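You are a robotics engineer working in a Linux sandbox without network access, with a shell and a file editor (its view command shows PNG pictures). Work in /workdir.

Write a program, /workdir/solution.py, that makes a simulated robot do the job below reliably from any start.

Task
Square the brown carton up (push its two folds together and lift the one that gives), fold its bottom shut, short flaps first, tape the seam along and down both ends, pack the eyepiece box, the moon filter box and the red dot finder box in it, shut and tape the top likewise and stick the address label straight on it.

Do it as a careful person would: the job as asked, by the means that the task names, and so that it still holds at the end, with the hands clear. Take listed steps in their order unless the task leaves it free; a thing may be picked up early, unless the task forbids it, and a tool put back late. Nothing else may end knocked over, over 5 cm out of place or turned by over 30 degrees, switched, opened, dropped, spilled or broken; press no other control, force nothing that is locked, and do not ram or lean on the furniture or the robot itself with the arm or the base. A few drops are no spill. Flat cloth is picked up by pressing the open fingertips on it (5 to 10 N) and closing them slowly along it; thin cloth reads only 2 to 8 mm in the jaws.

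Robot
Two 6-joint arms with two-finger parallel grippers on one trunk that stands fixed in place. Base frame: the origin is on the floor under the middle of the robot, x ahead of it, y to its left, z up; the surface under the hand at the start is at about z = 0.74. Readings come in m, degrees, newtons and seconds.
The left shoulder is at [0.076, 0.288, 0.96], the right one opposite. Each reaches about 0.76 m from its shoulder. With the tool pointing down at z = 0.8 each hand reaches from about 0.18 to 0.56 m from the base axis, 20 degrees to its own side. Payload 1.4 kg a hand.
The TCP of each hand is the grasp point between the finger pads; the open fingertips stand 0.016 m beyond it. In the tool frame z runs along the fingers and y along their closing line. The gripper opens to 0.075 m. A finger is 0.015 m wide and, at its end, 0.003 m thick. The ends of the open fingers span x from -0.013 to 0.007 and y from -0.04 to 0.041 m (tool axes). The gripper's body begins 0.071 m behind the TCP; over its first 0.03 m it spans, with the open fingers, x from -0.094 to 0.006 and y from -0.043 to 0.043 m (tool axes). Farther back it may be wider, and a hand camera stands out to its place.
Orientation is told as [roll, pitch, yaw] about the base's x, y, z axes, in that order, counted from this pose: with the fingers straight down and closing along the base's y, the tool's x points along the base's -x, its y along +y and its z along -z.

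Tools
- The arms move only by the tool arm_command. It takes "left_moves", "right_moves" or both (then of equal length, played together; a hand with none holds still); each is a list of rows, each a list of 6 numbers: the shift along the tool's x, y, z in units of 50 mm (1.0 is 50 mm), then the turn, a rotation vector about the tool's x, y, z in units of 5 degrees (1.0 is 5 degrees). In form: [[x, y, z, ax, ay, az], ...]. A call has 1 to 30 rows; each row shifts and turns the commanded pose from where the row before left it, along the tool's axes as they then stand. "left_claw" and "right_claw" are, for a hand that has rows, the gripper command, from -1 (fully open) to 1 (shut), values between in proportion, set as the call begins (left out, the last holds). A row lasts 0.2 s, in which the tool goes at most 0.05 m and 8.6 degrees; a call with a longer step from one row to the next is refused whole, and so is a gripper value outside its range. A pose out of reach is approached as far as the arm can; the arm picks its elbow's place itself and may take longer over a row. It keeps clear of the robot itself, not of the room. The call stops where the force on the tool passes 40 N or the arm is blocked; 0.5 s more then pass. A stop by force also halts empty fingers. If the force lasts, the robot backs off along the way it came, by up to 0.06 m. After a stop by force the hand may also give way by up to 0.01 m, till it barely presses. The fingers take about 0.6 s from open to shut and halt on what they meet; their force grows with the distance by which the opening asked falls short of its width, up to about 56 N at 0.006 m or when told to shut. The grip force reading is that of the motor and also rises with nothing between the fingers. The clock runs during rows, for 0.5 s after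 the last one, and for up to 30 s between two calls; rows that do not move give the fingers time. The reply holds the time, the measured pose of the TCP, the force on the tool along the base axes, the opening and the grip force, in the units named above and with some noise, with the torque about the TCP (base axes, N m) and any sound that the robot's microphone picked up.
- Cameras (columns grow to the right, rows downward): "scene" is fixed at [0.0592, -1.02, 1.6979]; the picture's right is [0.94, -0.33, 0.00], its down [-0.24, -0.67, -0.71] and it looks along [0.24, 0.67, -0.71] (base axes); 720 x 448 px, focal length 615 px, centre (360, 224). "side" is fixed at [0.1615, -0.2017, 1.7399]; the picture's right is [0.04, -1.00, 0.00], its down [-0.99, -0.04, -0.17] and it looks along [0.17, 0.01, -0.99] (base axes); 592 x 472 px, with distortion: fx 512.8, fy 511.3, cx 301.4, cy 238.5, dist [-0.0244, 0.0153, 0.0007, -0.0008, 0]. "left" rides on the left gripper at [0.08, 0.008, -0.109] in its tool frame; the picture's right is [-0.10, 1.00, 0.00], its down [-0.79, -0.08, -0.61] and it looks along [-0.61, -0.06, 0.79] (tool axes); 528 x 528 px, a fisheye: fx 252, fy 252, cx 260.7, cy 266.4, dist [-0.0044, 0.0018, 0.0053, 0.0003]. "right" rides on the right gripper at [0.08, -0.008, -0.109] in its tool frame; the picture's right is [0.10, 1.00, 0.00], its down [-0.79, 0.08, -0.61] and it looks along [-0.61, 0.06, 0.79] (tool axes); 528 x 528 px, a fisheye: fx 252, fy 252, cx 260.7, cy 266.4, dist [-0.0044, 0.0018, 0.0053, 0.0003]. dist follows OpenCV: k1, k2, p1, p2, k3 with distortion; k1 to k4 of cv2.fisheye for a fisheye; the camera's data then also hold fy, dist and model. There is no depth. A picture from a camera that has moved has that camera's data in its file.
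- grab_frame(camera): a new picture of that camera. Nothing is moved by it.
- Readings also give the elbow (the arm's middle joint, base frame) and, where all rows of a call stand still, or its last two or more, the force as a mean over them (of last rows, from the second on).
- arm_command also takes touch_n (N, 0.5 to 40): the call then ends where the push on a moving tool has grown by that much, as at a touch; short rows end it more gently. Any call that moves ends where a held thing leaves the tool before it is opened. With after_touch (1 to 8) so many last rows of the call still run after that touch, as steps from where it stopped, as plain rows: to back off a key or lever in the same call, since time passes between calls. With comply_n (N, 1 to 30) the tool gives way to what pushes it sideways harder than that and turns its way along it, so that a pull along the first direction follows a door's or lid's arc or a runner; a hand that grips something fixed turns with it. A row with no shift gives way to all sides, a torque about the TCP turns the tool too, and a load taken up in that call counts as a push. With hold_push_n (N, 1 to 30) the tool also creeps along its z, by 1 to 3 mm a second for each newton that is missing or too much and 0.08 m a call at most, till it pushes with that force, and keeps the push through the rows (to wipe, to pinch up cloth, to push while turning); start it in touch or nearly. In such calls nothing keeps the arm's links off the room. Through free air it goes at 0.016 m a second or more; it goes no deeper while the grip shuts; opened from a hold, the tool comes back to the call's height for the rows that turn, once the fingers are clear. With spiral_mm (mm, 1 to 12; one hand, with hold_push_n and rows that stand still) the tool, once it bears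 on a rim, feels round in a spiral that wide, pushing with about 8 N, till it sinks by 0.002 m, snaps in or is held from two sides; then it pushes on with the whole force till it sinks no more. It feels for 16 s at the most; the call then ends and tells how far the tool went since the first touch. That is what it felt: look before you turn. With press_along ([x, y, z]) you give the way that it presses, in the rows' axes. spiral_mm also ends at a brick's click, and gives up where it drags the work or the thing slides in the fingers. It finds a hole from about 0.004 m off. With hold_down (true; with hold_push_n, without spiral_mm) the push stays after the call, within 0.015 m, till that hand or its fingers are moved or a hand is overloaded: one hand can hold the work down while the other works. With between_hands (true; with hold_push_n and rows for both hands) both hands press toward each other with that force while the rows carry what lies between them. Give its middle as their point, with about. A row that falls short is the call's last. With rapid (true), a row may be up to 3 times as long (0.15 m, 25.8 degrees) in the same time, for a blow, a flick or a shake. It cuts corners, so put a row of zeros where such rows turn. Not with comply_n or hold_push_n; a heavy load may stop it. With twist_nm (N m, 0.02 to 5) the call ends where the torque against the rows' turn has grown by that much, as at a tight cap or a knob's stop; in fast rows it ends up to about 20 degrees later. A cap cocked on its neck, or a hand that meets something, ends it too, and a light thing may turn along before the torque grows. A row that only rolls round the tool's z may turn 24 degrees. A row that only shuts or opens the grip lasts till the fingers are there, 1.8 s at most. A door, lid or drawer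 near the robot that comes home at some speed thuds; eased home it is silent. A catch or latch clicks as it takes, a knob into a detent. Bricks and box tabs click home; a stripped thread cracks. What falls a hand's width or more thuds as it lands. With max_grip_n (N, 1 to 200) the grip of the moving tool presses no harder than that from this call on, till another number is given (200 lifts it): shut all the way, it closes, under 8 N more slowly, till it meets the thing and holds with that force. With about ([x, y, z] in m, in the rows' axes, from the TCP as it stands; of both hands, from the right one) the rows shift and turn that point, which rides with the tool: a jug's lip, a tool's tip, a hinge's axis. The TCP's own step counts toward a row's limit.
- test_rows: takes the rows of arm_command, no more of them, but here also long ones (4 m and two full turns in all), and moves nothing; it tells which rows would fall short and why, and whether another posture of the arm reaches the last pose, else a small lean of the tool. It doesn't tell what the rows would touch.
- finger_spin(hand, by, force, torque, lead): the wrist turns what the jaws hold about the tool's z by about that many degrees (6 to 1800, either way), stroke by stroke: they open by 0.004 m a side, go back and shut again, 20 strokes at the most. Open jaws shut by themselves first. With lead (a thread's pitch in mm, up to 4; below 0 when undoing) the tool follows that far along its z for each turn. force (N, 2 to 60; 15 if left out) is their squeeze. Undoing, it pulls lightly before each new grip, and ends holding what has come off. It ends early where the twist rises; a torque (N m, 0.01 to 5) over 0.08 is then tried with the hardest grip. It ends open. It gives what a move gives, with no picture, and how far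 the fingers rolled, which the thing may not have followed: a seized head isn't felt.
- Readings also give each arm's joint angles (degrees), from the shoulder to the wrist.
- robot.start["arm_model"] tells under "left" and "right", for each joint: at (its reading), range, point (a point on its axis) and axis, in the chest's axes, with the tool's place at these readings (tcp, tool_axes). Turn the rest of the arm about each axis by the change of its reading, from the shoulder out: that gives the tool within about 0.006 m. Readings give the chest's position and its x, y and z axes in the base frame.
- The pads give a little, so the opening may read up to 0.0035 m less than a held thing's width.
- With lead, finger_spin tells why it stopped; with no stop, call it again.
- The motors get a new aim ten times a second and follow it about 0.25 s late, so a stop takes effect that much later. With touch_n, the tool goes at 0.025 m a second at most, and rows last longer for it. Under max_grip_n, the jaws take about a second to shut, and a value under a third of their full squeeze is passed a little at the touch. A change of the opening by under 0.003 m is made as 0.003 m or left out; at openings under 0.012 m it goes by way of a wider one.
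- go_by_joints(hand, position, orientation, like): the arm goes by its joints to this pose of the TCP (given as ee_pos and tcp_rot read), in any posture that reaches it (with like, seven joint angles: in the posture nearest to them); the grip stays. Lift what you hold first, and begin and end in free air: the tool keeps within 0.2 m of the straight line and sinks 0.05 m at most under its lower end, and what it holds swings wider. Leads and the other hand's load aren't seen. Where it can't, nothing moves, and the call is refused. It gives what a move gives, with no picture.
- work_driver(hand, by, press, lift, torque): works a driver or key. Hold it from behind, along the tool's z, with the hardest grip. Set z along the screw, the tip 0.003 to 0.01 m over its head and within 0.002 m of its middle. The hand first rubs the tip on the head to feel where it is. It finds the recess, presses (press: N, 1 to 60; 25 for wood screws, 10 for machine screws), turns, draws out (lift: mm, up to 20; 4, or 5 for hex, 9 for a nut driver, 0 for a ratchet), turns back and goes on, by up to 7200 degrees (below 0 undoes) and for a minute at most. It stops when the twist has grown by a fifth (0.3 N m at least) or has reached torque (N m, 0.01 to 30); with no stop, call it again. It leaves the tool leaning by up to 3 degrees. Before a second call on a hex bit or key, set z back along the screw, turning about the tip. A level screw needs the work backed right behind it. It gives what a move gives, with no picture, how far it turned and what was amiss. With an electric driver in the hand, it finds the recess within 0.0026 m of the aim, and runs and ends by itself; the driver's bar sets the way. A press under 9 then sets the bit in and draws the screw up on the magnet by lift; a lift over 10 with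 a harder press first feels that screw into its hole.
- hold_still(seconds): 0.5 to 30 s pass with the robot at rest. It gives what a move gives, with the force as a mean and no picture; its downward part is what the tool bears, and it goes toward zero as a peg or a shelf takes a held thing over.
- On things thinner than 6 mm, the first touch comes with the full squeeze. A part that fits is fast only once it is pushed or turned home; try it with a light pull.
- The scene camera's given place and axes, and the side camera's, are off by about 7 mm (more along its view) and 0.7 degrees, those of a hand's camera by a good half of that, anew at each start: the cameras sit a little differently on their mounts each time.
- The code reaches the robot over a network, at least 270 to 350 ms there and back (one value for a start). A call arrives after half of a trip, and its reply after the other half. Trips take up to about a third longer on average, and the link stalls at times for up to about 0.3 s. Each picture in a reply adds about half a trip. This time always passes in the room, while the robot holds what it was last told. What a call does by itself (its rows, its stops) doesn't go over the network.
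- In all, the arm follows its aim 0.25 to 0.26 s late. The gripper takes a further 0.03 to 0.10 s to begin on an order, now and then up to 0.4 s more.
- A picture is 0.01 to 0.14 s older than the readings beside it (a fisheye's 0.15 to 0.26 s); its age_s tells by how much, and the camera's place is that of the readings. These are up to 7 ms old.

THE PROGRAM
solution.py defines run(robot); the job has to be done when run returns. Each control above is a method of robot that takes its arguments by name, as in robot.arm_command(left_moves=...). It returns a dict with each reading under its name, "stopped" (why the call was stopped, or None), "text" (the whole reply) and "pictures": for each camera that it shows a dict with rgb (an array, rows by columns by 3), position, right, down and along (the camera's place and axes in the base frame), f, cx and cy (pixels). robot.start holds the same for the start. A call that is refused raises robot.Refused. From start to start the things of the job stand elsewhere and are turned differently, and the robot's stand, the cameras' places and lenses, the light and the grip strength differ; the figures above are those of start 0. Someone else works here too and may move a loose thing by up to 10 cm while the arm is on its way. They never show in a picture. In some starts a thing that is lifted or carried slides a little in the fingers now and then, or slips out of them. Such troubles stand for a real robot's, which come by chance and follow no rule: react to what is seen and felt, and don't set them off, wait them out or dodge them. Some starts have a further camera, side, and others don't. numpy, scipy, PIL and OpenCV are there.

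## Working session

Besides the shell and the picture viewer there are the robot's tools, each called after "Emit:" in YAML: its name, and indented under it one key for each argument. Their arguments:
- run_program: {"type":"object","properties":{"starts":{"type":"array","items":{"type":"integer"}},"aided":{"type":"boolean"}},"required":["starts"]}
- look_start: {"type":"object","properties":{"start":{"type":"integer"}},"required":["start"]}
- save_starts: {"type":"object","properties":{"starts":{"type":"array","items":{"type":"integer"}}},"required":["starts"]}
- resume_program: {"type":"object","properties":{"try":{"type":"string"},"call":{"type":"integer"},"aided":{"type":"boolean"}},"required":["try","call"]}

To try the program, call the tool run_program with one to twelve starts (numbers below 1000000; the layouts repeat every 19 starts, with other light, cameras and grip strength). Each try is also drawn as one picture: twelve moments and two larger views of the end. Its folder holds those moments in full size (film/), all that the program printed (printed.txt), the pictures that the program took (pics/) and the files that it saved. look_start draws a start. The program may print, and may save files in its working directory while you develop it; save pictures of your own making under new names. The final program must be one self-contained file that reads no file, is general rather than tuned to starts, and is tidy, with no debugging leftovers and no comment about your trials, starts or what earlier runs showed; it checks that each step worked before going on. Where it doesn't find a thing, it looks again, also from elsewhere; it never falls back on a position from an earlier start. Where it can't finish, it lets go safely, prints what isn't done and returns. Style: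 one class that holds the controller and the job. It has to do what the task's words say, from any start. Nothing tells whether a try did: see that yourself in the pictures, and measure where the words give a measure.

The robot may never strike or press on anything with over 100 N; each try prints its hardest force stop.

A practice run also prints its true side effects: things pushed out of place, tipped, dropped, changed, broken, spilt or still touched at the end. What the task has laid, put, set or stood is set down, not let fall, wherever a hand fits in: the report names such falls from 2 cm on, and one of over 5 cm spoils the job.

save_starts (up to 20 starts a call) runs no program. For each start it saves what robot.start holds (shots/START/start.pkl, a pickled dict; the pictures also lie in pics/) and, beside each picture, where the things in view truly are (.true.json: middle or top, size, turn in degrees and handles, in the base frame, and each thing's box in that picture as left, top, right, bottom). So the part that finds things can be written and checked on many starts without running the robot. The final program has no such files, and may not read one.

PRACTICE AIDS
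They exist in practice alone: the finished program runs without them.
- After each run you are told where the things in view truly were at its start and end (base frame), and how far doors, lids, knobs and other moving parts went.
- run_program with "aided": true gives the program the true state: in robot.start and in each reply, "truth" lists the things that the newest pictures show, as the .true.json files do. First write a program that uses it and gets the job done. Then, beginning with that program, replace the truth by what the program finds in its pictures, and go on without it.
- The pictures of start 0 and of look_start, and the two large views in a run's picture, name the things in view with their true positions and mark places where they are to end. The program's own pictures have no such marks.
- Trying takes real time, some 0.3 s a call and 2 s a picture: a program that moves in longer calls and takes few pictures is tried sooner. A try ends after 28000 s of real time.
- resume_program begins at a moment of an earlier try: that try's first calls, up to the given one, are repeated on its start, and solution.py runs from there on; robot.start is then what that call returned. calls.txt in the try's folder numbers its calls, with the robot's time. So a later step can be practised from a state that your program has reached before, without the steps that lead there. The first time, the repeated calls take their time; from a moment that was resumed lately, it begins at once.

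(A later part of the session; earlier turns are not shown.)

```bash
cd /workdir && sed -n 160,260p src/d_planning.py | cut -c1-200; sed -n 120,198p src/f_control.py | cut -c1-200; sed -n 356,396p src/g_job.py | cut -c1-200; sed -n 522,614p src/g_job.py | cut -c1-200
```

```text
        return best


def plan(reaches, boxes, parked=()):
    """Gives each reach its orientation and returns the cost, which is infinite if they cannot be done."""
    strains, least = {reach: reach.strain() for reach in reaches}, np.inf
    for order in itertools.permutations(reaches):
        others, choices = [[(spheres, spheres)] for spheres in parked], {}
        for reach in order:
            cost, axes = reach.choose(strains[reach], boxes, others)
            if axes is None:
                break
            choices[reach] = cost, axes
            others.append([reach.postures(step, axes) for step in reach.steps])
        if not choices:
            break
        if len(choices) == len(reaches) and sum(cost for cost, _ in choices.values()) < least:
            least = sum(cost for cost, _ in choices.values())
            for reach in reaches:
                reach.cost, reach.axes = choices[reach]
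    return least


def resampled(path, count):
    lengths = np.r_[0, np.cumsum(norm(np.diff(path, axis=0) * JOINT_TRAVEL) + 1e-9)]
    return np.transpose([np.interp(np.linspace(0, lengths[-1], count), lengths, joint) for joint in np.transpose(path)])


def route(hand, start, goal, boxes, other, berth, detour):
    """Joint angles that lead the hand through free air from start to goal, or None."""
    def gaps(joints):
        spheres = hand.spheres(joints)
        return spheres[0], np.minimum(clearance(spheres, boxes), between_spheres(spheres, other))

    def free(joints):
        centres, gap = gaps(joints)
        needed = np.min([0.1 * norm(centres - place) + room - 0.004 for place, room in ends], 0)
        return (gap > np.minimum(needed, berth)).all(-1)

    ends, nodes, chance = [gaps(start), gaps(goal)], [], np.random.default_rng(0)
    for arm in (forward(hand.name, start), forward(hand.name, goal)):
        for back, up in ((0.04, 0), (0.09, 0), (0, 0.05), (0, 0.11), (0, 0.18), (0.05, 0.05), (0.07, 0.12)):
            nodes.append(inverse(hand.name, arm.tcp - back * arm.axes[:, 2] + up * Z, arm.axes))
    high = [nodes[3], nodes[10], start, goal, inverse(hand.name, vec(0.3, 0.3 * SIDE[hand.name], 1.05), TOOL_DOWN)]
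    high = np.array([node for node in high if np.isfinite(node).all()])
    scatter = chance.dirichlet(np.full(len(high), 0.5), 240) @ high + chance.normal(0, detour, (240, 6))
    nodes = np.vstack([nodes, scatter])
    nodes = nodes[leeway(hand.order(nodes)) > 3]
    nodes = np.vstack([start, goal, nodes[free(nodes)][:int(300 * detour)]])
    lengths, checked = norm((nodes[:, None] - nodes) * JOINT_TRAVEL) + 0.03, set()
    while len(checked) < 2000 * detour:
        before, path = dijkstra(lengths, indices=1, return_predecessors=True)[1], [0]
        if before[0] < 0:
            break
        while path[-1] != 1:
            path.append(before[path[-1]])
        for edge in zip(path, path[1:]):
            if edge not in checked:
                checked.add(edge)
                if not free(np.linspace(*nodes[list(edge)], int(lengths[edge] / 0.018) + 2)).all():
                    lengths[edge] = lengths[edge[::-1]] = np.inf
                    break
        else:
            return nodes[path]
    return None
                return [{name: path} for name, path in paths.items()]
        raise Unfinished("no free way was found for the hands")

    def travel(self, goals, rest=0):
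        for _ in range(3):
            if all(self.move({name: path[1:] for name, path in paths.items()}, rest=rest) for paths in self.routes(goals)):
                for name in self.astray & set(goals):  # After a stop the commanded pose is known only roughly.
                    self.astray.remove(name)
                    aim = forward(name, self.aim[name])
                    angles = Rotation.from_matrix(aim.axes @ TOOL_DOWN).as_euler("xyz", degrees=True)
                    self.call("go_by_joints", hand=name, position=aim.tcp.tolist(), orientation=angles.tolist())
                return
        raise Unfinished("the hands were stopped on their way")

    def plan(self, *reaches, but=(), beside=False):
        """Plans the reaches among all things but the named ones and, if asked, beside the other hand as it stands."""
        parked = [self.spheres(OTHER[reaches[0].hand.name])] if beside else []
        for reach in reaches:
            reach.prefer(self.joints(reach.hand.name))
            reach.shun(self.failed)
        return plan(reaches, self.boxes(*but), parked)

    def approach(self, reaches, rest=0):
        """Brings the hands of planned reaches to their first steps."""
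        if any(reach.axes is None for reach in reaches):
            raise Unfinished("the hands cannot get at the work")
        self.hands.update({reach.hand.name: reach.hand for reach in reaches})
        self.travel({reach.hand.name: reach.joints(reach.steps[0])[0] for reach in reaches}, rest)

    def begin(self, *reaches):
        """Begins a piece of work, and keeps its reaches in mind in case it fails."""
        self.begun = reaches
        self.approach(reaches)

    def where(self, reach, step, flex=0):
        """Where the point is that the hand is to bring to the step."""
        name = reach.hand.name
        arm = forward(name, self.joints(name) - flex * (self.aim[name] - self.read_joints(name)))
        return arm.tcp + reach.working_point(step, arm.axes)

    def follow(self, steps, speed=GENTLE, gain=0.0, rest=0, **options):
        """Takes each reach through its steps; with a gain, makes up for that share of the miss from then on."""
        done = self.move({reach.hand.name: [reach.joints(step)[1] for step in path] for reach, path in steps.items()},
                         speed, rest, **options)
        for reach, path in steps.items():
            reach.bias = np.clip(reach.bias + np.dot(gain, path[-1].point - self.where(reach, path[-1])), -0.03, 0.03)
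        return done

    def close_in(self, steps, speed=GENTLE, within=0.0025, blocked=np.inf):
        """Brings each reach to its step in free air and returns the largest miss that is left."""
        for _ in range(3):
            self.follow({reach: [step] for reach, step in steps.items()}, speed, gain=0.8)
            miss = max(norm(step.point - self.where(reach, step)) for reach, step in steps.items())
            if not within < miss < blocked:
                break
        return miss

    def settle(self, steps, speed=GENTLE):
        if self.close_in(steps, speed) > 0.02:
            raise Unfinished("a hand did not get to its place")

    def feel(self, steps, speed=0.035):
        """Presses on each step's place and, along the force, takes where the hand comes to rest for that place."""
        self.follow({reach: [step] for reach, step in steps.items()}, speed)
        for reach, step in steps.items():
            way = unit(step.force)
            reach.bias = reach.bias + way * dot(self.where(reach, step) - step.point - reach.bias, way)

    def withdraw(self, shifts, speed=0.12):
        """Shifts hands from where they are, with no push left in them, and says whether they got there."""
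        goals = {name: inverse(name, self.arm(name).tcp + shift, self.arm(name).axes) for name, shift in shifts.items()}
        paths = {name: [goal] for name, goal in goals.items() if np.isfinite(goal).all()}
        return bool(paths) and (self.move(paths, speed) or self.move(paths, speed)) and len(paths) == len(goals)

    def carry_on(self, reaches, first, last=None, speed=GENTLE, **options):
        return self.follow({reach: reach.steps[first:last] for reach in reaches}, speed, **options)

    # ------------------------------------------------------------ looking

    # ------------------------------------------------------------ taking things and putting them down

    def take(self, name, hand, ways, width, weight=0.0, force=200):
        """Takes a thing in the best of the given ways and lifts it."""
        self.park(OTHER[hand])
        reach, = self.best_way([[way] for way in ways], [name], beside=True)
        self.begin(reach)
        thing = self.aim_at(name, reach)
        above, around = reach.steps[:2]
        self.follow({reach: [above, around._replace(point=0.2 * above.point + 0.8 * around.point)]}, STEADY)
        if self.close_in({reach: around}, blocked=0.02) > 0.02:
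            raise Unfinished(f"the fingers met something beside the {name}")
        arm = self.arm(hand)
        if abs(self.grip(reach.hand.set(width, squared(in_tool(thing, arm.tcp, arm.axes)), weight), force) - width) > 0.007:
            self.grip(reach.hand)
            self.follow({reach: [above]}, STEADY)
            raise Unfinished(f"the fingers missed the {name}")
        self.load = Load(name, hand, self.things.pop(name), reach.hand.width)
        self.follow({reach: [above]}, 0.06)

    def set_down(self, reach, opening):
        """Lowers the load from the last step of the reach, which is just above its place, and lets go."""
        holding, last = reach.hand, reach.steps[-1]
        self.hands[holding.name] = holding.set(holding.width, holding.held)
        self.follow({reach: [last._replace(point=last.point - (HOVER + 0.006) * Z)]})
        self.grip(holding.set(opening))
        self.things[self.load.name], self.load = holding.held.posed(last.point - HOVER * Z, last.twist).changed([4, 5], 0), None
        _, closing, fingers = self.arm(holding.name).axes.T
        if abs(closing[2]) > 0.7:  # One finger lies under the thing.
            self.withdraw({holding.name: 0.008 * Z - 0.07 * fingers}, GENTLE)
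        else:
            self.follow({reach: reach.steps[::-1]}, 0.12)

    def put(self, target):
        reach = placing(self.hands[self.load.hand], [raised(target, 0.06), raised(target, HOVER)])
        self.begin(reach)
        self.close_in({reach: reach.steps[0]})
        self.carry_on([reach], 1, speed=STEADY)
        self.set_down(reach, self.load.opening)

    def park(self, *names):
    # ------------------------------------------------------------ taping

    def gun_place(self, sight, options, rate):
        """The best of the places for the gun, away from whatever else shows on the table around it."""
        def outline(gun):
            return gun.boxes + placed([GUN_PLATE], gun.centre, gun.axes)

        gun, edge = self.things["gun"], self.things["table"].centre[0]
        points = gun.centre * (X + Y) + TABLE * Z + np.mgrid[-0.22:0.22:0.004, -0.34:0.04:0.004, :1].reshape(3, -1).T
        known = [box._replace(half=box.half + 0.012) for box in self.boxes("table", "wall") + outline(gun)]
        litter = np.vstack([sight.odd(points[points[:, 0] > edge + 0.02], known) + 0.02 * Z, ZERO])
        return self.cheapest([(cost + np.maximum(1 - distance(litter, outline(there)) / 0.025, 0).sum(), there)
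                              for cost, there in options], rate, 60)

    def gun_rest(self, sight):
        """A place near the gun's own where it lies turned so that it can be taken for taping."""
        home, options = self.gun_home or self.things["gun"], []
        for x, y, yaw in itertools.product(np.arange(-0.09, 0.03, 0.02), np.arange(-0.02, 0.09, 0.02), range(35, 76, 10)):
            gun = home.changed([0, 1, 3], (*(home.centre[:2] + (x, y)), yaw))
            if self.inside_edge(gun, 0, 0) > 0.06:
                options.append(((max(0.12 - self.room(gun, "gun"), 0) / 0.03) ** 2 + (np.hypot(x, y - 0.02) / 0.05) ** 2, gun))
        return self.gun_place(sight, options, lambda gun: self.gun_cost([gun], {TAPING_GRIP: 0})
                              + self.gun_cost([self.things["gun"], gun], TURNING_GRIPS))

    def gun_aside(self, sight, target):
        """A place for the gun that is well away from the flat carton and from the target to which that is to be drawn."""
        gun, carton, options = self.things["gun"], np.vstack([self.carton.points, target.points]), []
        for x, y, yaw in itertools.product(np.arange(-0.07, 0.04, 0.015), np.arange(-0.16, 0, 0.015), range(-15, 91, 15)):
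            there = gun.changed(slice(4), gun.state[:4] + (x, y, 0, yaw))
            if self.inside_edge(there, 0, 0) > 0.1:
                options.append(((max(0.065 - distance(carton, there.boxes).min(), 0) / 0.012) ** 2 + (np.hypot(x, y) / 0.1) ** 2, there))
        return self.gun_place(sight, options, lambda there: self.gun_cost([gun, there], TURNING_GRIPS))

    def gun_ways(self, guns, costs):
        """Ways to take the gun, given in one or more poses, with each of the grips, whose further costs are given."""
        return [taking(self.hands[RIGHT].set(GUN_OPENING), guns, gun_grip(*grip), dislike=cost) for grip, cost in costs.items()]

    def gun_cost(self, guns, costs):
        return self.least_cost(self.gun_ways(guns, costs), self.boxes("gun"))

    def take_gun(self, costs, *targets):
        self.take("gun", RIGHT, self.gun_ways([self.things["gun"], *targets], costs), HANDLE, GUN_WEIGHT)
        self.gun_home = self.gun_home or self.load.origin

    def move_gun(self, target):
        self.take_gun(TURNING_GRIPS, target)
        self.put(target)
        self.find("gun", RIGHT)

    def salvage_gun(self, sight):
        """Carries the fallen gun to where it is good to take. One on edge or overturned is set down on edge and then tipped over."""
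        def landing(flat):
            return on_edge(flat).changed(5, max(gun.state[5], -102)) if tipped else flat

        def ways(flat):
            return [taking(hand, [start, landing(flat)], grip, dislike=cost) for cost, start, grip in grips]

        gun, boxes, options = self.things["gun"], self.boxes("gun"), []
        hand, tipped = self.hands[RIGHT].set(OPEN if stands(gun) else GUN_OPENING), gun.state[5] < -70
        grips = [(cost, start, grip) for cost, start, grip in awkward_grips(gun) if plan([taking(hand, [start], grip)], boxes) < 12]
        for x, y, yaw in itertools.product(np.arange(0.37, 0.53, 0.03), np.arange(-0.52, -0.36, 0.03), range(-130, 230, 20)):
            flat = gun_at(x, y, yaw)
            if self.inside_edge(flat, 0, 0) > 0.08 and (room := self.room(landing(flat), "gun")) > 0.03:
                options.append(((max(0.1 - room, 0) / 0.03) ** 2 + (np.hypot(x - 0.45, y + 0.46) / 0.05) ** 2 + abs(yaw - 50) / 15, flat))
        flat = self.gun_place(sight, options, lambda flat: self.least_cost(ways(flat), boxes))
        self.take("gun", RIGHT, ways(flat), ACROSS_REEL if stands(gun) else HANDLE, GUN_WEIGHT)
        self.put(landing(flat))
        if tipped:
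            self.things["gun"] = on_edge(flat)
            self.find("gun", RIGHT)
            if stands(gun := self.things["gun"]):
                reach = tipping(self.hands[RIGHT], gun.centre + gun.axes @ REEL + 0.048 * Z, -gun.axes[:, 2], 0.048, 0.04, 0.02)
                self.tip_over(*self.best_way([[reach]], ["gun"], beside=True))
                self.things["gun"] = flat

    def find_gun(self):
        """Finds the gun, sees to it that it lies flat and is good to take, and returns the sight of it."""
        for _ in range(4):
            sight, gun = self.find("gun", RIGHT), self.things["gun"]
            if gun.state[5] > -15 and abs(wrapped(gun.yaw - 35)) < 80 and self.gun_cost([gun], TURNING_GRIPS) < 15:
                return sight
            self.gun_home = self.gun_home or gun
            self.salvage_gun(sight)
        raise Unfinished("the gun could not be laid ready")

    def return_gun(self):
        if self.gun_home:
            self.find_gun()
            self.move_gun(self.gun_home)
            gun = self.things["gun"]
            if norm(gun.centre - self.gun_home.centre) > 0.025 or abs(wrapped(gun.yaw - self.gun_home.yaw)) > 15:
                raise Unfinished("the gun is not back in its place")
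```

```bash
cd /workdir && cat runs/091_start11/printed.txt | cut -c1-220 | tail -40; tail -20 runs/091_start11/calls.txt | cut -c1-220; ls runs/091_start11 runs/091_start11/film; cat dev/devjob.py | cut -c1-200
```

```text
taken 1 52 106
1 57 the gun slipped out of the fingers [0.55, -0.304, 0.797] 150.0 92
   at 57
UNFIN salvage 66 552,-302,790 149,-22,-91
None 77 no free way was found for the hands [0.553, -0.318, 0.856] 149.0 101
   at 77
Traceback (most recent call last):
  File "/workdir/dev/devjob.py", line 112, in find
    try: return super().find(name,hand)
                ~~~~~~~~~~~~^^^^^^^^^^^
  File "/workdir/dev/job.py", line 1701, in find
    thing, spread = self.things[name], ON_TABLE + (0, 0, 0.004 * (name in GOODS and len(sides) > 1), 0)
                    ~~~~~~~~~~~^^^^^^
KeyError: 'gun'

During handling of the above exception, another exception occurred:

Traceback (most recent call last):
  File "solution.py", line 18, in run
    try: hang(j,k); break
         ~~~~^^^^^
  File "solution.py", line 5, in hang
    sight=j.find_gun()
  File "/workdir/dev/job.py", line 2331, in find_gun
    sight, gun = self.find("gun", RIGHT), self.things["gun"]
                 ~~~~~~~~~^^^^^^^^^^^^^^
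  File "/workdir/dev/devjob.py", line 113, in find
    finally: s.cmp('find',name); s.save()
             ~~~~~^^^^^^^^^^^^^
  File "/workdir/dev/devjob.py", line 127, in cmp
    t=s.things[name]; T=s.T.get({'gun':'red tape gun','feeder':'address label'}.get(name,name))
      ~~~~~~~~^^^^^^
KeyError: 'gun'
68 171.8 s arm_command
69 172.8 s arm_command
70 173.2 s grab_frame
71 173.8 s grab_frame
72 175.9 s arm_command
73 177.1 s arm_command
74 178.2 s arm_command
75 179.3 s arm_command
76 181.6 s arm_command
77 183.8 s arm_command
78 186.1 s arm_command
79 187.3 s arm_command
80 188.4 s arm_command
81 189.6 s arm_command
82 190.7 s arm_command
83 191.7 s arm_command
84 192.8 s arm_command
85 194.1 s arm_command
86 195.9 s arm_command
87 197.0 s go_by_joints
runs/091_start11:
calls.txt
film
film.png
log.pkl
my
pics
printed.txt
solution.py
state16.pkl
state20.pkl
state39.pkl
state66.pkl
trace.txt

runs/091_start11/film:
00_0s.png
01_17s.png
02_37s.png
03_48s.png
04_59s.png
05_75s.png
06_95s.png
07_110s.png
08_126s.png
09_148s.png
10_174s.png
11_197s.png
"""Development wrapper: logging, saved views, checkpoints."""
import sys, os, pickle, time, json, resource
sys.path.insert(0,'/workdir/dev')
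from job import *
np.set_printoptions(precision=3,suppress=True,linewidth=200)
def mm(v,k=1000): return ','.join(f'{x*k:.0f}' for x in np.ravel(v))
import ctypes,fcntl,gc
LIBC=ctypes.CDLL(None); HELD=[]
def release():
    LIBC.malloc_trim(0)
    while HELD: HELD.pop().close()
def acquire():
    fs=[open(f'/tmp/lock{i}','w') for i in range(3)]
    for f in fs:
        try: fcntl.flock(f,fcntl.LOCK_EX|fcntl.LOCK_NB); HELD.append(f); return
        except OSError: pass
    f=fs[os.getpid()%3]; fcntl.flock(f,fcntl.LOCK_EX); HELD.append(f)
class Dev(Job):
    def __init__(s,robot):
        s.fake=type(robot).__name__=='Fake'; s.n=0; s.T={}; s.last={}; s.t0=time.process_time(); s.w0=time.time(); s.stage=None; s.scores=[]
        s.resumed=robot.start.get('time',1)>0.01 and os.path.exists('/workdir/dev/resume.txt')
        if s.resumed:
            tr,n=[l for l in open('/workdir/dev/resume.txt') if l.split()[0].endswith('start'+os.getcwd().split('start')[-1])][0].split(); s.__dict__.update(pickle.load(open(f'/workdir/runs/{tr}/state
            s.fake=type(robot).__name__=='Fake'; s.t0=time.process_time(); s.w0=time.time()
            if 'left_ee_pos' in robot.start: s.reading=robot.start
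            [s.__dict__.setdefault(k,v) for k,v in dict(load=None,begun=(),failed=(),misses=[],chosen={},fallen=set()).items()]
        else: super().__init__(robot)
        s.absorb(s.reading); s.changes()
    def absorb(s,r):
        s.seen=[]
        for t in r.get('truth') or []: k=t['name'].replace('brown carton ',''); s.T[k]=t; s.seen.append(k)
    def call(s,control,**k):
        if not s.fake: release()
        if control=='arm_command' and s.__dict__.pop('looked',0): gc.collect()
        if control=='grab_frame': s.looked=1
        try: r=super().call(control,**k)
        finally:
            if not s.fake and control=='grab_frame' and k['camera']=='scene' and s.n<20: acquire()
        s.n+=1; s.absorb(r)
        if not s.fake:
            with open('log.pkl','ab') as f: pickle.dump((s.n,control,dict(s.aim),{k:v for k,v in r.items() if k!='pictures'}),f)
            if control=='arm_command':
                s.note(s.state(),False)
                for l in r['text'].split('\n'):
                    if not l.startswith(('time','left_','right_','chest','left joints allow','right joints allow','stops so far')): s.note('     > '+l[:200],'rip' not in l)
        return r
    def note(s,txt,show=True):
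        if show and (s.fake or txt.startswith(('UNFIN','CRASH','  label'))): print(txt)
        if not s.fake:
            with open('trace.txt','a') as f: f.write(txt+'\n')
    def caller(s):
        f=sys._getframe(1); o=[]
        while f: o.append(f.f_code.co_name); f=f.f_back
        return [n for n in o if n not in('caller','state','call','move','follow','carry_on','<genexpr>','withdraw','begin','approach','<dictcomp>')][0][:6]
    def state(s):
        o=f'[{s.n}] {s.reading["time"]:.0f} {s.caller()}'
        for h in HANDS:
            a=s.arm(h); e=forward(h,s.read_joints(h)).tcp-forward(h,s.aim[h]).tcp
            o+=f' |{h[0]} {mm(a.tcp)} e{mm(e)} F{mm(s.reading[h+"_force"],1)} w{s.reading[h+"_grip_width"]*1000:.0f}'
        for h in HANDS:
            H=s.hands[h].held; nm=H and (H.parts is gun_parts and 'red tape gun' or H.colour is None and 'address label' or [k for k,v in GOODS.items() if v[1]==H.colour][:1] and [k for k,v in GOODS.i
            if nm and nm in s.seen:
                a=s.arm(h); t=s.T[nm]; o+=' held '+mm((vec(*t['centre'])-a.tcp)@a.axes-H.centre)
                if 'handles' in t: o+=' hd '+mm((vec(*t['handles'][0])-a.tcp)@a.axes-H.centre-H.axes@vec(-.093,-.018,0))
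        return o+' '+s.changes()
    def changes(s):
        o=[]
        for k in s.seen:
            t=s.T[k]
            if k in('inside','back wall') or 'centre' not in t: continue
            v=(round(t['now']),) if 'now' in t else (*[round(x*1000) for x in t['centre']],round(t.get('yaw',0)),t.get('tilt',0))
            n='W' if k.endswith('wall') else (k[0]+k.split()[1][0].upper() if 'now' in t else {'brown carton':'C','red tape gun':'G'}.get(k,k[:5]))
            key=n if n=='W' else k
            if key not in s.last: s.last[key]=v
            if max(abs(a-b) for a,b in zip(v,s.last[key]))>1: o.append(n+'='+','.join(map(str,v))); s.last[key]=v
        return ' '.join(o)
    def view(s,camera):
        v=super().view(camera)
        if not s.fake:
            os.makedirs('my',exist_ok=True); p=dict(s.reading['pictures'][camera]); cv2.imwrite(f'my/{s.n:03d}_{camera}.png',p.pop('rgb')[...,::-1])
            pickle.dump((p,v.joints,v.readings,{k:s.T[k] for k in s.seen},s.things),open(f'my/{s.n:03d}_{camera}.pkl','wb'))
        return v
    def mark(s,stage):
        s.stage=stage; s.note(f'== {s.n} {stage} t={s.reading["time"]:.0f} cpu={time.process_time()-s.t0:.0f} wall={time.time()-s.w0:.0f} mem={resource.getrusage(0).ru_maxrss//1024}/{rss()}')
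        s.save()
    def save(s):
        import ctypes; ctypes.CDLL('libc.so.6').malloc_trim(0)
        if s.fake and isinstance(s.stage,int): os.makedirs('/tmp/dry',exist_ok=True); pickle.dump(s,open(f'/tmp/dry/{s.robot.n}_{s.stage}.pkl','wb'))
        if not s.fake: pickle.dump({k:({a:b for a,b in v.items() if a!='pictures'} if k=='reading' else v) for k,v in s.__dict__.items() if k not in('robot','located')},open(f'state{s.n}.pkl','wb'))
    def truth_carton(s):
        """centre, yaw and angles from the aided truth"""
        T=s.T; g=lambda k:vec(*T[k]['centre']); c=(g('brown carton')+g('back wall'))/2
        return c,T['brown carton']['yaw'],T['left wall']['now']
    def track(s,*g,**k):
        if s.fake:
            s.carton=g[0]; s.look(g[0].centre+.03*Z,k.get('sides',SIDES),k.get('away',.21)); return
        s.scores=[]
        try: return super().track(*g,**k)
        finally:
            try:
                c,yaw,W=s.truth_carton(); t=s.carton; fl={k[0]+k.split()[1][0].upper():round(v['now']) for k,v in s.T.items() if 'flap' in k and abs(v['now'])>4}
                s.note(f'  track {s.n} sc{mm(s.scores,100)} at {mm(t.centre)} y{t.yaw:.0f} err {mm(t.centre-c)} y{wrapped(t.yaw-yaw,180):.1f} W{t.state[6]:.0f}/{W:.0f} fl {mm(t.state[7:11],1)} {fl} gu
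            except Exception as e: s.note(f'  track ? {e!r}')
            s.save()
    def find(s,name,hand):
        if s.fake:
            s.look(s.things[name].centre,{hand:SIDES[hand]},.17); g=s.gun_home or s.things['gun']
            class L:
                def odd(_,p,b): q=(p-g.centre)[:,:2]-(.09,-.15); q[:,0]=np.minimum(q[:,0],0); return p[abs(norm(q)-.035)<.002]
            return L()
        try: return super().find(name,hand)
        finally: s.cmp('find',name); s.save()
    def aim_at(s,name,reach):
        if s.fake: s.settle({reach:reach.steps[0]}); return s.things[name]
        r=None
        try: r=super().aim_at(name,reach); return r
        finally: s.cmp(f'stayed {r is not None}',name,f' aim {mm((s.located[0].centre-s.things[name].centre)[:2])} y{s.located[0].yaw-s.things[name].yaw:.0f}')
    def stow(s,name):
        if s.fake:
            s.find(name,LEFT); s.lower_in(name); s.track(s.carton,sides={LEFT:Z}); s.misses.append(ZERO); del s.things[name]; return
        try: super().stow(name)
        finally:
            c,yaw,W=s.truth_carton(); A=turn(Z,s.carton.yaw+wrapped(yaw-s.carton.yaw,180)); t=s.T[name]
            s.note(f"  stowed {s.n} {name[:3]} sc{s.located[1]*100:.0f} seen {mm(s.misses[-1][:2]) if s.misses else ''} true {mm(((vec(*t['centre'])-c)@A)[:2])} z{(t['centre'][2]-TABLE)*1000:.0f} y{wr
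    def cmp(s,what,name,more=''):
        t=s.things[name]; T=s.T.get({'gun':'red tape gun','feeder':'address label'}.get(name,name))
        s.note(f'  {what} {s.n} {name[:4]} sc{s.located[1]*100:.0f} at {mm(t.centre)} y{t.yaw:.0f}'+(f' err {mm(t.centre-T["centre"])} y{wrapped(t.yaw-T["yaw"],180):.1f}' if T else '')+more)
    def grip(s,hand,*a):
        r=super().grip(hand,*a)
        if s.fake and hand.held: s.reading[hand.name+'_grip_width']=r=hand.width
        return r
    def check_hold(s):
        if not s.fake: super().check_hold()
    def find_carton(s,*a):
        r=super().find_carton(*a); s.scores.append(r[1]); return r
    def sight(s,views):
        t=super().sight(views); loc=t.locate
        def locate(*a,**k): r=loc(*a,**k); s.located=r; return r
        t.locate=locate; return t
    def taped(s):
        if s.fake: s.track(s.carton); return True
        red=Sight.redder; L=[]
        def spy(*a): L.append(red(*a)); return 1
        Sight.redder=spy; c=s.carton
        try: super().taped()
        finally: Sight.redder=red
        s.note('  taped '+mm(L,100)); return min(L)>.2
    def label_stayed(s,sight):
        if s.fake: return False
        r=super().label_stayed(sight); s.note(f'  shows {r}'); return r
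    def check_label(s):
        if s.fake: return
        try: super().check_label()
        finally:
            t=s.T['address label'] if 'address label' in s.T else None; l,sc=s.located
            s.note(f'  label sc{sc:.2f} skew {wrapped(l.yaw-s.carton.yaw-90,180):.1f} at {mm((l.centre-s.carton.centre)@s.carton.axes)}'+(f' true skew {wrapped(t["yaw"]-s.T["brown carton"]["yaw"]-90,1
    def survey(s):
        if s.fake:
            s.things.update(pickle.load(open('/workdir/dev/layouts.pkl','rb'))[s.robot.n%19]); c=s.things['sign'].centre+vec(-.385,.63,0)
            s.things.update(table=Thing(table_parts,c),wall=Thing(wall_parts,c)); return
        try: super().survey()
        finally:
            o='  survey'
            for k,n in(('eyepiece box',)*2,('gun','red tape gun'),('feeder','address label')):
                if n in s.T and k in s.things: o+=f' {k[:3]} {mm(s.things[k].centre[:2]-s.T[n]["centre"][:2])} y{wrapped(s.things[k].yaw-s.T[n]["yaw"],180):.0f}'
            if 'carton' in s.things: o+=f' car {mm((s.carton.centre-s.truth_carton()[0])[:2])} sign {mm(s.things["sign"].centre[:2])}'
            s.note(o)
    def inject(s,what):
        if s.fake or not os.path.exists('/workdir/dev/inject.json'): return False
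        key=(what,s.stage); done=s.__dict__.setdefault('injected',set())
        if what in json.load(open('/workdir/dev/inject.json')).get(os.getcwd().split('start')[-1],'') and key not in done: done.add(key); s.note('INJECT '+what); return True
    def fold_short_flaps(s):
        if s.inject('spread'): s.bring_to_station(); s.spread()
        super().fold_short_flaps()
    def bring_within_reach(s,end):
        if s.inject('shift'): s.shift(s.carton.changed(slice(4),s.carton.state[:4]+(-.02 if s.carton.centre[0]>.42 else .02,-.02,0,8)))
        super().bring_within_reach(end)
    def shift(s,t):
        s.note(f"  shift from {mm(s.carton.centre)} y{s.carton.yaw:.0f}"); super().shift(t)
    def begin(s,*reaches):
        d=lambda r:'-' if r.axes is None else f'{r.hand.name[0]}{r.cost:.1f}/t{np.degrees(np.arccos(-r.axes[2,2])):.0f}a{np.degrees(np.arctan2(-r.axes[1,2],-r.axes[0,2])):.0f}c{np.degrees(np.arctan2(r
        s.note(f'  {s.n} {s.caller()} '+' '.join(map(d,reaches)),99>max(r.cost for r in reaches)>(4 if s.fake else 7))
        super().begin(*reaches)
    def face(s,*a):
        n=s.n; super().face(*a)
        if s.n==n: s.note(f'UNFIN no look {n} {s.caller()}')
    def follow(s,steps,*a,**k):
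        if s.fake: steps={r:[x._replace(force=ZERO) for x in (p[:1] if s.caller()=='push_f' and len(p)==2 else p)] for r,p in steps.items()}
        return super().follow(steps,*a,**k)
    def go(s,first=None,last=99):
        """steps by index, from the one after the saved stage"""
        S=s.steps(); first=(s.stage+1 if isinstance(s.stage,int) else 0) if first is None else first
        for i in range(first,min(last+1,len(S))):
            try:
                if not s.do(*S[i]): s.note(f'UNFINISHED {i} {S[i][0]}'); return False
            except Exception as e:
                import traceback; s.note(traceback.format_exc(),False); s.note(f'CRASH {i}: {e!r} at '+' < '.join(f'{f.name}:{f.lineno}' for f in traceback.extract_tb(e.__traceback__)[::-1][:4])); ret
            s.mark(i)
        return True
    def let_go(s):
        e=sys.exc_info()[1]; s.note(f'  let go at {s.n}',False)
        if not s.fake: print('   at',s.n)
        if s.fake: raise KeyError('dry')
        super().let_go()
    def swing(s,cartons,pivot,*a):
        s.note(f'  swing to {mm(cartons[-1].centre)} y{cartons[-1].yaw:.0f}'); super().swing(cartons,pivot,*a)
    def bend(s,ways,seconds):
        ang=Fold.angle
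        def spy(f,p):
            a=ang(f,p)
            if not s.fake: s.note(f'[{s.n}]   est {a:.0f} eff {f.effort:.1f} bias {mm(f.bias@f.carton.boxes[f.flap].axes)}',False)
            return a
        Fold.angle=spy
        try: return super().bend(ways,seconds)
        finally: Fold.angle=ang
    def roll_onto_top(s,gun,*a):
        try: super().roll_onto_top(gun,*a)
        except Unfinished:
            if not s.fake: raise
    def roll_off_top(s,gun,e):
        if s.fake: return s.roll(gun,[e])
        try: super().roll_off_top(gun,e)
        finally: s.note(f'  edge {s.n} bias {mm(gun.bias@s.carton.axes)}',False)
    def true_roller(s):
        T=s.T; g=lambda k:vec(*T[k]['centre'])
        c=(g('brown carton')+g('back wall'))/2; x=unit((g('left wall')-g('right wall'))*(X+Y)); x*=np.sign(x[1]); A=np.column_stack([x,np.cross(Z,x),Z]); c[2]=s.carton.centre[2]
        G=s.held(RIGHT).axes; gc=g('red tape gun'); w=vec(*T['red tape gun']['handles'][0])-gc
        G=Rotation.align_vectors([unit(w)],[unit(G@vec(-.093,-.018,0))])[0].as_matrix()@G
        return (gc+G@ROLLER-c)@A
    def line_up(s,*guns):
        if s.fake: s.face(s.where(guns[0],guns[0].steps[0])+.04*Z,{LEFT: heading(s.carton.yaw) + 0.8 * Z}, 0.2); return True
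        s.save(); fit=Sight.fit; got=[]
        def spy(*a,**k): got[:]=fit(*a,**k); return tuple(got)
        H=s.held(RIGHT); r=H.centre+H.axes@ROLLER; Sight.fit=spy
        try: ok=super().line_up(*guns)
        finally: Sight.fit=fit
        (c,g),sc=got; b=(r-s.carton.centre)@s.carton.axes
        o=f'  lineup {s.n} sc{mm(sc,100)} seen {mm((g.centre-c.centre)@c.axes-b)} turn {mm(g.state[3:6],1)}'
        if 'red tape gun' in s.T: o+=f' true {mm(s.true_roller()-b)}'
        s.note(o)
        if len(guns)==2 and s.inject('drop'):
            if s.stage<10: s.settle({guns[0]:guns[0].steps[1]},STEADY)
            s.drop()
        return ok
    def drop(s):
        s.note('DROP'); s.dropped=1
        s.call('arm_command',right_moves=[[0]*6]*3,right_claw=1-2*.028/OPEN); s.call('arm_command',right_moves=[[0]*6]*4,right_claw=1); s.check_hold()
    def salvage_gun(s,sight):
        g=s.things['gun']; t=time.process_time(); s.note(f'UNFIN salvage {s.n} {mm(g.centre)} {mm(g.state[3:6],1)}'); s.save(); super().salvage_gun(sight); g=s.things['gun']
        s.note(f'UNFIN   to {s.n} {mm(g.centre)} {mm(g.state[3:6],1)} cpu {time.process_time()-t:.0f}')
    def fix(s,i,v): s.carton=s.carton.changed(i,v)
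```

```bash
cd /workdir; tail -42 runs/091_start11/trace.txt | cut -c1-260; grep -n "def placing" -A14 src/*.py | cut -c1-200; grep -n "def taking" -A16 src/*.py | cut -c1-200; sed -n 80,160p src/d_planning.py | cut -c1-200
```

```text
DROP
[56] 115 drop |l 329,261,1029 e-1,1,0 F-0,-0,0 w75 |r 580,-329,1055 e2,-6,-17 F2,1,-1 w28 held 209,30,22 hd 308,-77,71 C=531,-84,745,-95,2 G=548,-303,797,150,92
[57] 117 drop |l 329,261,1029 e-1,1,0 F-0,-0,1 w75 |r 579,-328,1060 e1,-6,-12 F0,1,-1 w0 held 214,28,23 hd 315,-78,71 G=550,-304,797,150,92
  let go at 57
[58] 119 let_go |l 323,269,1080 e-1,1,-1 F-1,1,-1 w75 |r 564,-343,1096 e1,-1,-10 F2,-0,1 w56 
  58 park l0.1/t27a130c119
[59] 120 travel |l 332,262,1031 e3,2,1 F2,0,1 w75 |r 564,-343,1097 e1,-1,-8 F2,-0,0 w56 
[60] 126 travel |l 331,261,1030 e2,1,1 F1,0,1 w75 |r 483,-463,841 e1,0,4 F-2,3,0 w56 yello=778,-616,747,-90,90
[63] 146 travel |l 576,-134,842 e6,1,5 F4,-2,-1 w75 |r 445,-420,854 e-1,-3,-6 F1,-0,0 w56 
  find 66 gun sc32 at 552,-302,790 y149 err 2,2,-7 y-0.7
UNFIN salvage 66 552,-302,790 149,-22,-91
  66 park l2.7/t27a130c-149
[67] 169 travel |l 331,257,1029 e5,-5,-0 F1,0,1 w75 |r 445,-419,855 e-1,-2,-5 F1,-2,-1 w56 
  67 take r13.8/t90a-75c15
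[68] 172 travel |l 330,257,1027 e4,-5,-2 F1,-1,1 w75 |r 524,-304,875 e-0,-0,4 F-2,1,0 w75 
[69] 173 close_ |l 330,257,1027 e4,-5,-2 F1,1,1 w75 |r 524,-304,874 e-0,-1,4 F-4,1,-1 w75 
  stayed True 71 gun sc58 at 552,-302,790 y149 err 2,2,-7 y-0.7 aim -3,-1 y0
[72] 176 take |l 329,257,1027 e4,-5,-2 F1,-0,1 w75 |r 524,-292,823 e1,-2,2 F0,-1,1 w75 
[73] 177 close_ |l 329,257,1027 e4,-5,-2 F1,0,-0 w75 |r 526,-290,816 e4,-2,9 F1,-1,1 w75 
[74] 178 close_ |l 329,257,1027 e4,-5,-2 F2,-0,0 w75 |r 521,-288,809 e-3,-2,-5 F2,-1,1 w75 
[75] 179 close_ |l 329,257,1027 e4,-5,-2 F0,0,0 w75 |r 523,-288,816 e-2,-2,-0 F-3,-0,-0 w75 
[76] 182 grip |l 329,257,1027 e3,-4,-2 F-0,-1,0 w75 |r 522,-289,817 e-2,-3,1 F-4,0,-0 w58 held -1,1,-8 hd -2,-0,-5 G=551,-304,800,149,100
[77] 184 take |l 329,257,1027 e3,-5,-2 F1,0,0 w75 |r 524,-306,875 e-5,-4,-23 F-4,2,-6 w58 held -0,2,-6 hd -1,2,-3 G=553,-318,856,149,101
  77 put rinf/t90a-75c15
  let go at 77
[78] 186 let_go |l 322,262,1077 e-2,-3,-3 F-1,-0,-1 w75 |r 524,-306,876 e-5,-5,-22 F-0,1,-5 w58 held -1,1,-6 hd -1,2,-4 
[79] 187 let_go |l 329,262,1100 e-4,-0,-16 F-2,0,-2 w75 |r 524,-306,876 e-5,-5,-22 F-2,-0,-5 w58 held -0,2,-7 hd -0,2,-4 G=553,-319,858,149,101
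     > left hand out of reach, approached as far as the arm can: row 2 (row 2: joint 4 at its end (1 is at the shoulder); short by 0.014 m and 0.0 degrees)
[80] 188 let_go |l 329,262,1101 e-4,-0,-15 F-1,1,-2 w75 |r 526,-306,877 e-3,-5,-21 F6,0,-3 w58 held -0,1,-6 hd -0,1,-3 
     > left hand out of reach, approached as far as the arm can: row 1 (row 1: joint 4 at its end (1 is at the shoulder); short by 0.016 m and 1.0 degrees)
[81] 190 let_go |l 331,262,1102 e-33,-1,-27 F-0,0,-1 w75 |r 525,-306,876 e-4,-5,-22 F2,-0,-5 w58 held -1,1,-6 hd -1,1,-3 
     > left hand out of reach, approached as far as the arm can: row 1 (row 1: joint 4 at its end (1 is at the shoulder); short by 0.021 m and 0.0 degrees)
[82] 191 let_go |l 334,262,1103 e-31,-0,-26 F-2,0,-2 w75 |r 525,-306,876 e-4,-5,-22 F2,-0,-4 w58 held -1,1,-6 hd -1,1,-3 
     > left hand out of reach, approached as far as the arm can: row 1 (row 1: joint 4 at its end (1 is at the shoulder); short by 0.019 m and 0.0 degrees)
[83] 192 let_go |l 334,262,1103 e20,-2,-31 F-0,0,0 w75 |r 525,-306,876 e-4,-5,-22 F2,-0,-4 w58 held -0,1,-6 hd -0,1,-2 
     > left hand out of reach, approached as far as the arm can: row 1 (row 1: joint 4 at its end (1 is at the shoulder); short by 0.017 m and 0.0 degrees)
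[84] 193 let_go |l 334,262,1103 e22,-2,-33 F1,0,0 w75 |r 525,-306,876 e-4,-5,-22 F1,-0,-5 w58 held -1,2,-6 hd -0,1,-3 
     > left hand out of reach, approached as far as the arm can: row 1 (row 1: joint 4 at its end (1 is at the shoulder); short by 0.018 m and 0.0 degrees)
[85] 194 let_go |l 334,262,1103 e0,0,0 F1,0,0 w75 |r 506,-307,903 e-2,-3,-20 F6,-1,-4 w58 held 0,0,-5 hd 1,0,-3 G=534,-320,884,150,101
  85 put rinf/t90a-75c15
  85 park l0.2/t27a130c-149
[86] 196 travel |l 330,260,1033 e1,0,3 F1,1,1 w75 |r 505,-307,902 e-3,-3,-21 F3,-0,-4 w58 held -0,1,-6 hd -0,1,-3 
src/e_strokes.py:255:def placing(hand, things):
src/e_strokes.py-256-    """The held thing through these poses."""
src/e_strokes.py-257-    return Reach(hand, [Step(thing.centre, twist=thing.axes) for thing in things], hand.held.axes.T[None], at=hand.held.centre, berth=0.008)
src/e_strokes.py-258-
src/e_strokes.py-259-
src/e_strokes.py-260-def raised(thing, height):
src/e_strokes.py-261-    return thing.changed(2, thing.centre[2] + height)
src/e_strokes.py-262-
src/e_strokes.py-263-
src/e_strokes.py-264-def lifted(step, height, share=0.0):
src/e_strokes.py-265-    """The step this much higher, with a share of its force."""
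src/e_strokes.py-266-    return step._replace(point=step.point + height * Z, force=share * step.force)
src/e_strokes.py-267-
src/e_strokes.py-268-
src/e_strokes.py-269-def gun_grip(along, lean, flip):
src/e_strokes.py:248:def taking(hand, things, grip, near=(), dislike=0):
src/e_strokes.py-249-    """Fingers first to the grip (a place and an orientation in the thing's frame) on the thing in each of these poses."""
src/e_strokes.py-250-    steps = [Step(thing.centre + thing.axes @ (grip[0] - back * grip[1][:, 2]), twist=thing.axes, work=[*thing.boxes, *near])
src/e_strokes.py-251-             for thing in things for back in (0.06, 0)]
src/e_strokes.py-252-    return Reach(hand, steps, grip[1][None], dislike, berth=0.008)
src/e_strokes.py-253-
src/e_strokes.py-254-
src/e_strokes.py-255-def placing(hand, things):
src/e_strokes.py-256-    """The held thing through these poses."""
src/e_strokes.py-257-    return Reach(hand, [Step(thing.centre, twist=thing.axes) for thing in things], hand.held.axes.T[None], at=hand.held.centre, berth=0.008)
src/e_strokes.py-258-
src/e_strokes.py-259-
src/e_strokes.py-260-def raised(thing, height):
src/e_strokes.py-261-    return thing.changed(2, thing.centre[2] + height)
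src/e_strokes.py-262-
src/e_strokes.py-263-
src/e_strokes.py-264-def lifted(step, height, share=0.0):
--
src/g_job.py:423:    def taking_cost(self, name, boxes, costs, carton):
src/g_job.py-424-        return self.least_cost(self.box_ways(boxes, costs), self.boxes(name, "carton") + carton.boxes)
src/g_job.py-425-
src/g_job.py-426-    def packing_place(self):
src/g_job.py-427-        """A place for the open carton where the left hand can reach its floor and, if possible, the goods beside it."""
src/g_job.py-428-        station, options = flaps_at(self.cheapest(self.stations(RESTING), lambda _: 0), range(4, 8), 90), []
src/g_job.py-429-        for x, y, yaw in itertools.product(np.arange(0.3, 0.53, 0.02), np.arange(-0.21, 0.02, 0.02), range(105, 156, 10)):
src/g_job.py-430-            carton = station.changed([0, 1, 3], (x, y, yaw))
src/g_job.py-431-            beyond, overhang = max(np.hypot(x - 0.06, y - 0.3) - 0.49, 0), max(-self.inside_edge(carton, 0.11, 0.08), 0)
src/g_job.py-432-            if beyond < 0.1 and overhang < 0.028 and (room := self.room(carton, "carton")) > 0.015:
src/g_job.py-433-                lacks = vec(beyond / 0.035, overhang / 0.015, max(0.08 - room, 0) / 0.02, norm(carton.centre - station.centre) / 0.1)
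src/g_job.py-434-                options.append((lacks @ lacks, carton))
src/g_job.py-435-
src/g_job.py-436-        def rate(carton):
src/g_job.py-437-            total = plan(squeezing(self.hands, [carton], ZERO, 1), self.boxes("carton"))
src/g_job.py-438-            for name in GOODS:
src/g_job.py-439-                if total < np.inf and name in self.things:
    """A hand that is to pass through steps, in one of the orientations offered, with a point of its tool."""

    def __init__(self, hand, steps, offered, dislike=0, at=ZERO, berth=0.012):
        self.hand, self.steps, self.offered, self.at, self.berth = hand, steps, offered, at, berth
        self.dislike = dislike + np.zeros(len(offered))
        self.axes, self.bias, self.cost = offered[0] if len(offered) == 1 else None, ZERO, np.inf

    def prefer(self, joints):
        """Prefers the orientations in which the first step is a short way from these joint angles."""
        way = norm((self.joints(self.steps[0], self.offered)[0] - joints) * JOINT_TRAVEL)
        self.dislike = self.dislike + np.nan_to_num(way / 0.6) ** 2

    def shun(self, failed):
        """Dislikes the orientations near those of reaches in which this hand has failed."""
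        for reach in failed:
            if reach.hand.name == self.hand.name and reach.axes is not None:
                self.dislike = self.dislike + 6 * np.exp(-(apart(self.offered, reach.axes) / 25) ** 2)

    def move_with(self, thing, moved):
        """Shifts and turns the steps along with a thing."""
        twist = moved.axes @ thing.axes.T
        self.steps = [step._replace(point=moved.centre + twist @ (step.point - thing.centre), twist=twist @ step.twist)
                      for step in self.steps]

    def working_point(self, step, axes):
        return axes @ self.at if step.way is None else fingertip(axes, step.way, self.hand.width)

    def joints(self, step, axes=None):
        """The joint angles at the step, and those from which the soft joints give way to them under its force.

        In the orientation that was chosen, the hand may fall a little short of the step or of its force."""
        chosen, point = axes is None, step.point + self.bias
        axes = step.twist @ (self.axes if chosen else axes)
        joints = inverse(self.hand.name, point - self.working_point(step, axes), axes, 0.02 * chosen)
        rates = levers(forward(self.hand.name, joints), point)
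        give = rates @ step.force / JOINT_STIFFNESS
        return joints, joints + (give / max(norm(give @ rates) / MOST_LAG, 1) if chosen else give)

    def strain(self):
        """What each orientation costs by dislike, by nearness to the joints' limits and by giving way."""
        cost, fit = np.full(len(self.offered), np.inf), np.flatnonzero(self.dislike < FEASIBLE)
        room, lag = np.full(len(fit), 90.0), np.zeros(len(fit))
        for step in self.steps:
            joints, pushing = self.joints(step, self.offered[fit])
            order = self.hand.order(pushing)
            room = np.minimum(room, np.minimum(leeway(self.hand.order(joints)), leeway(order) + 3))
            lag = np.maximum(lag, norm(forward(self.hand.name, order).tcp - forward(self.hand.name, joints).tcp))
            fit, room, lag = fit[room > 4], room[room > 4], lag[room > 4]
        cost[fit] = self.dislike[fit] + (np.maximum(18 - room, 0) / 6) ** 2 + (np.maximum(lag - 0.085, 0) / 0.022) ** 2
        return cost

    def postures(self, step, axes):
        """The arm's spheres at the step as it truly stands and as it is commanded."""
        joints, pushing = self.joints(step, axes)
        return self.hand.spheres(joints), self.hand.spheres(self.hand.order(pushing))

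    def crowding(self, index, axes, boxes, others):
        """By how much the hand comes too near to the boxes, the work and the other arm at a step, for each orientation."""
        step = self.steps[min(index, len(self.steps) - 1)]
        spheres, commanded = self.postures(step, axes)
        berth = np.clip(0.13 * norm(spheres[0] - step.point) - 0.003, -0.003, self.berth)
        berth[..., -17:] = np.minimum(berth[..., -17:], 0.012)
        lacks = [berth - clearance(spheres, boxes + list(step.work)), 0.024 - clearance(commanded, TRUNK)[..., :GRIPPER]]
        for other, other_commanded in (places[min(index, len(places) - 1)] for places in others):
            lacks += [self.berth - between_spheres(spheres, other), 0.012 - between_spheres(forearm(commanded), other_commanded),
                      0.012 - between_spheres(commanded, forearm(other_commanded))]
        return np.hstack(lacks).max(1, initial=0)

    def choose(self, strain, boxes, others):
        """The least cost and its orientation. Those that can no longer win are dropped step by step."""
        order, best = np.argsort(strain), (FEASIBLE, None)
        for chunk in np.split(order, [8, 40, *range(168, len(order), 256)]):
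            cost = strain[chunk]
            for index in reversed(range(max(len(places) for places in [self.steps] + others))):
                chunk, cost = chunk[cost < best[0] - 0.05], cost[cost < best[0] - 0.05]
                if not len(chunk):
                    break
                cost = np.maximum(cost, strain[chunk] + (self.crowding(index, self.offered[chunk], boxes, others) / 0.003) ** 2)
            else:
                best = min(best, (cost.min(), self.offered[chunk[cost.argmin()]]), key=lambda pair: pair[0])
        return best
```

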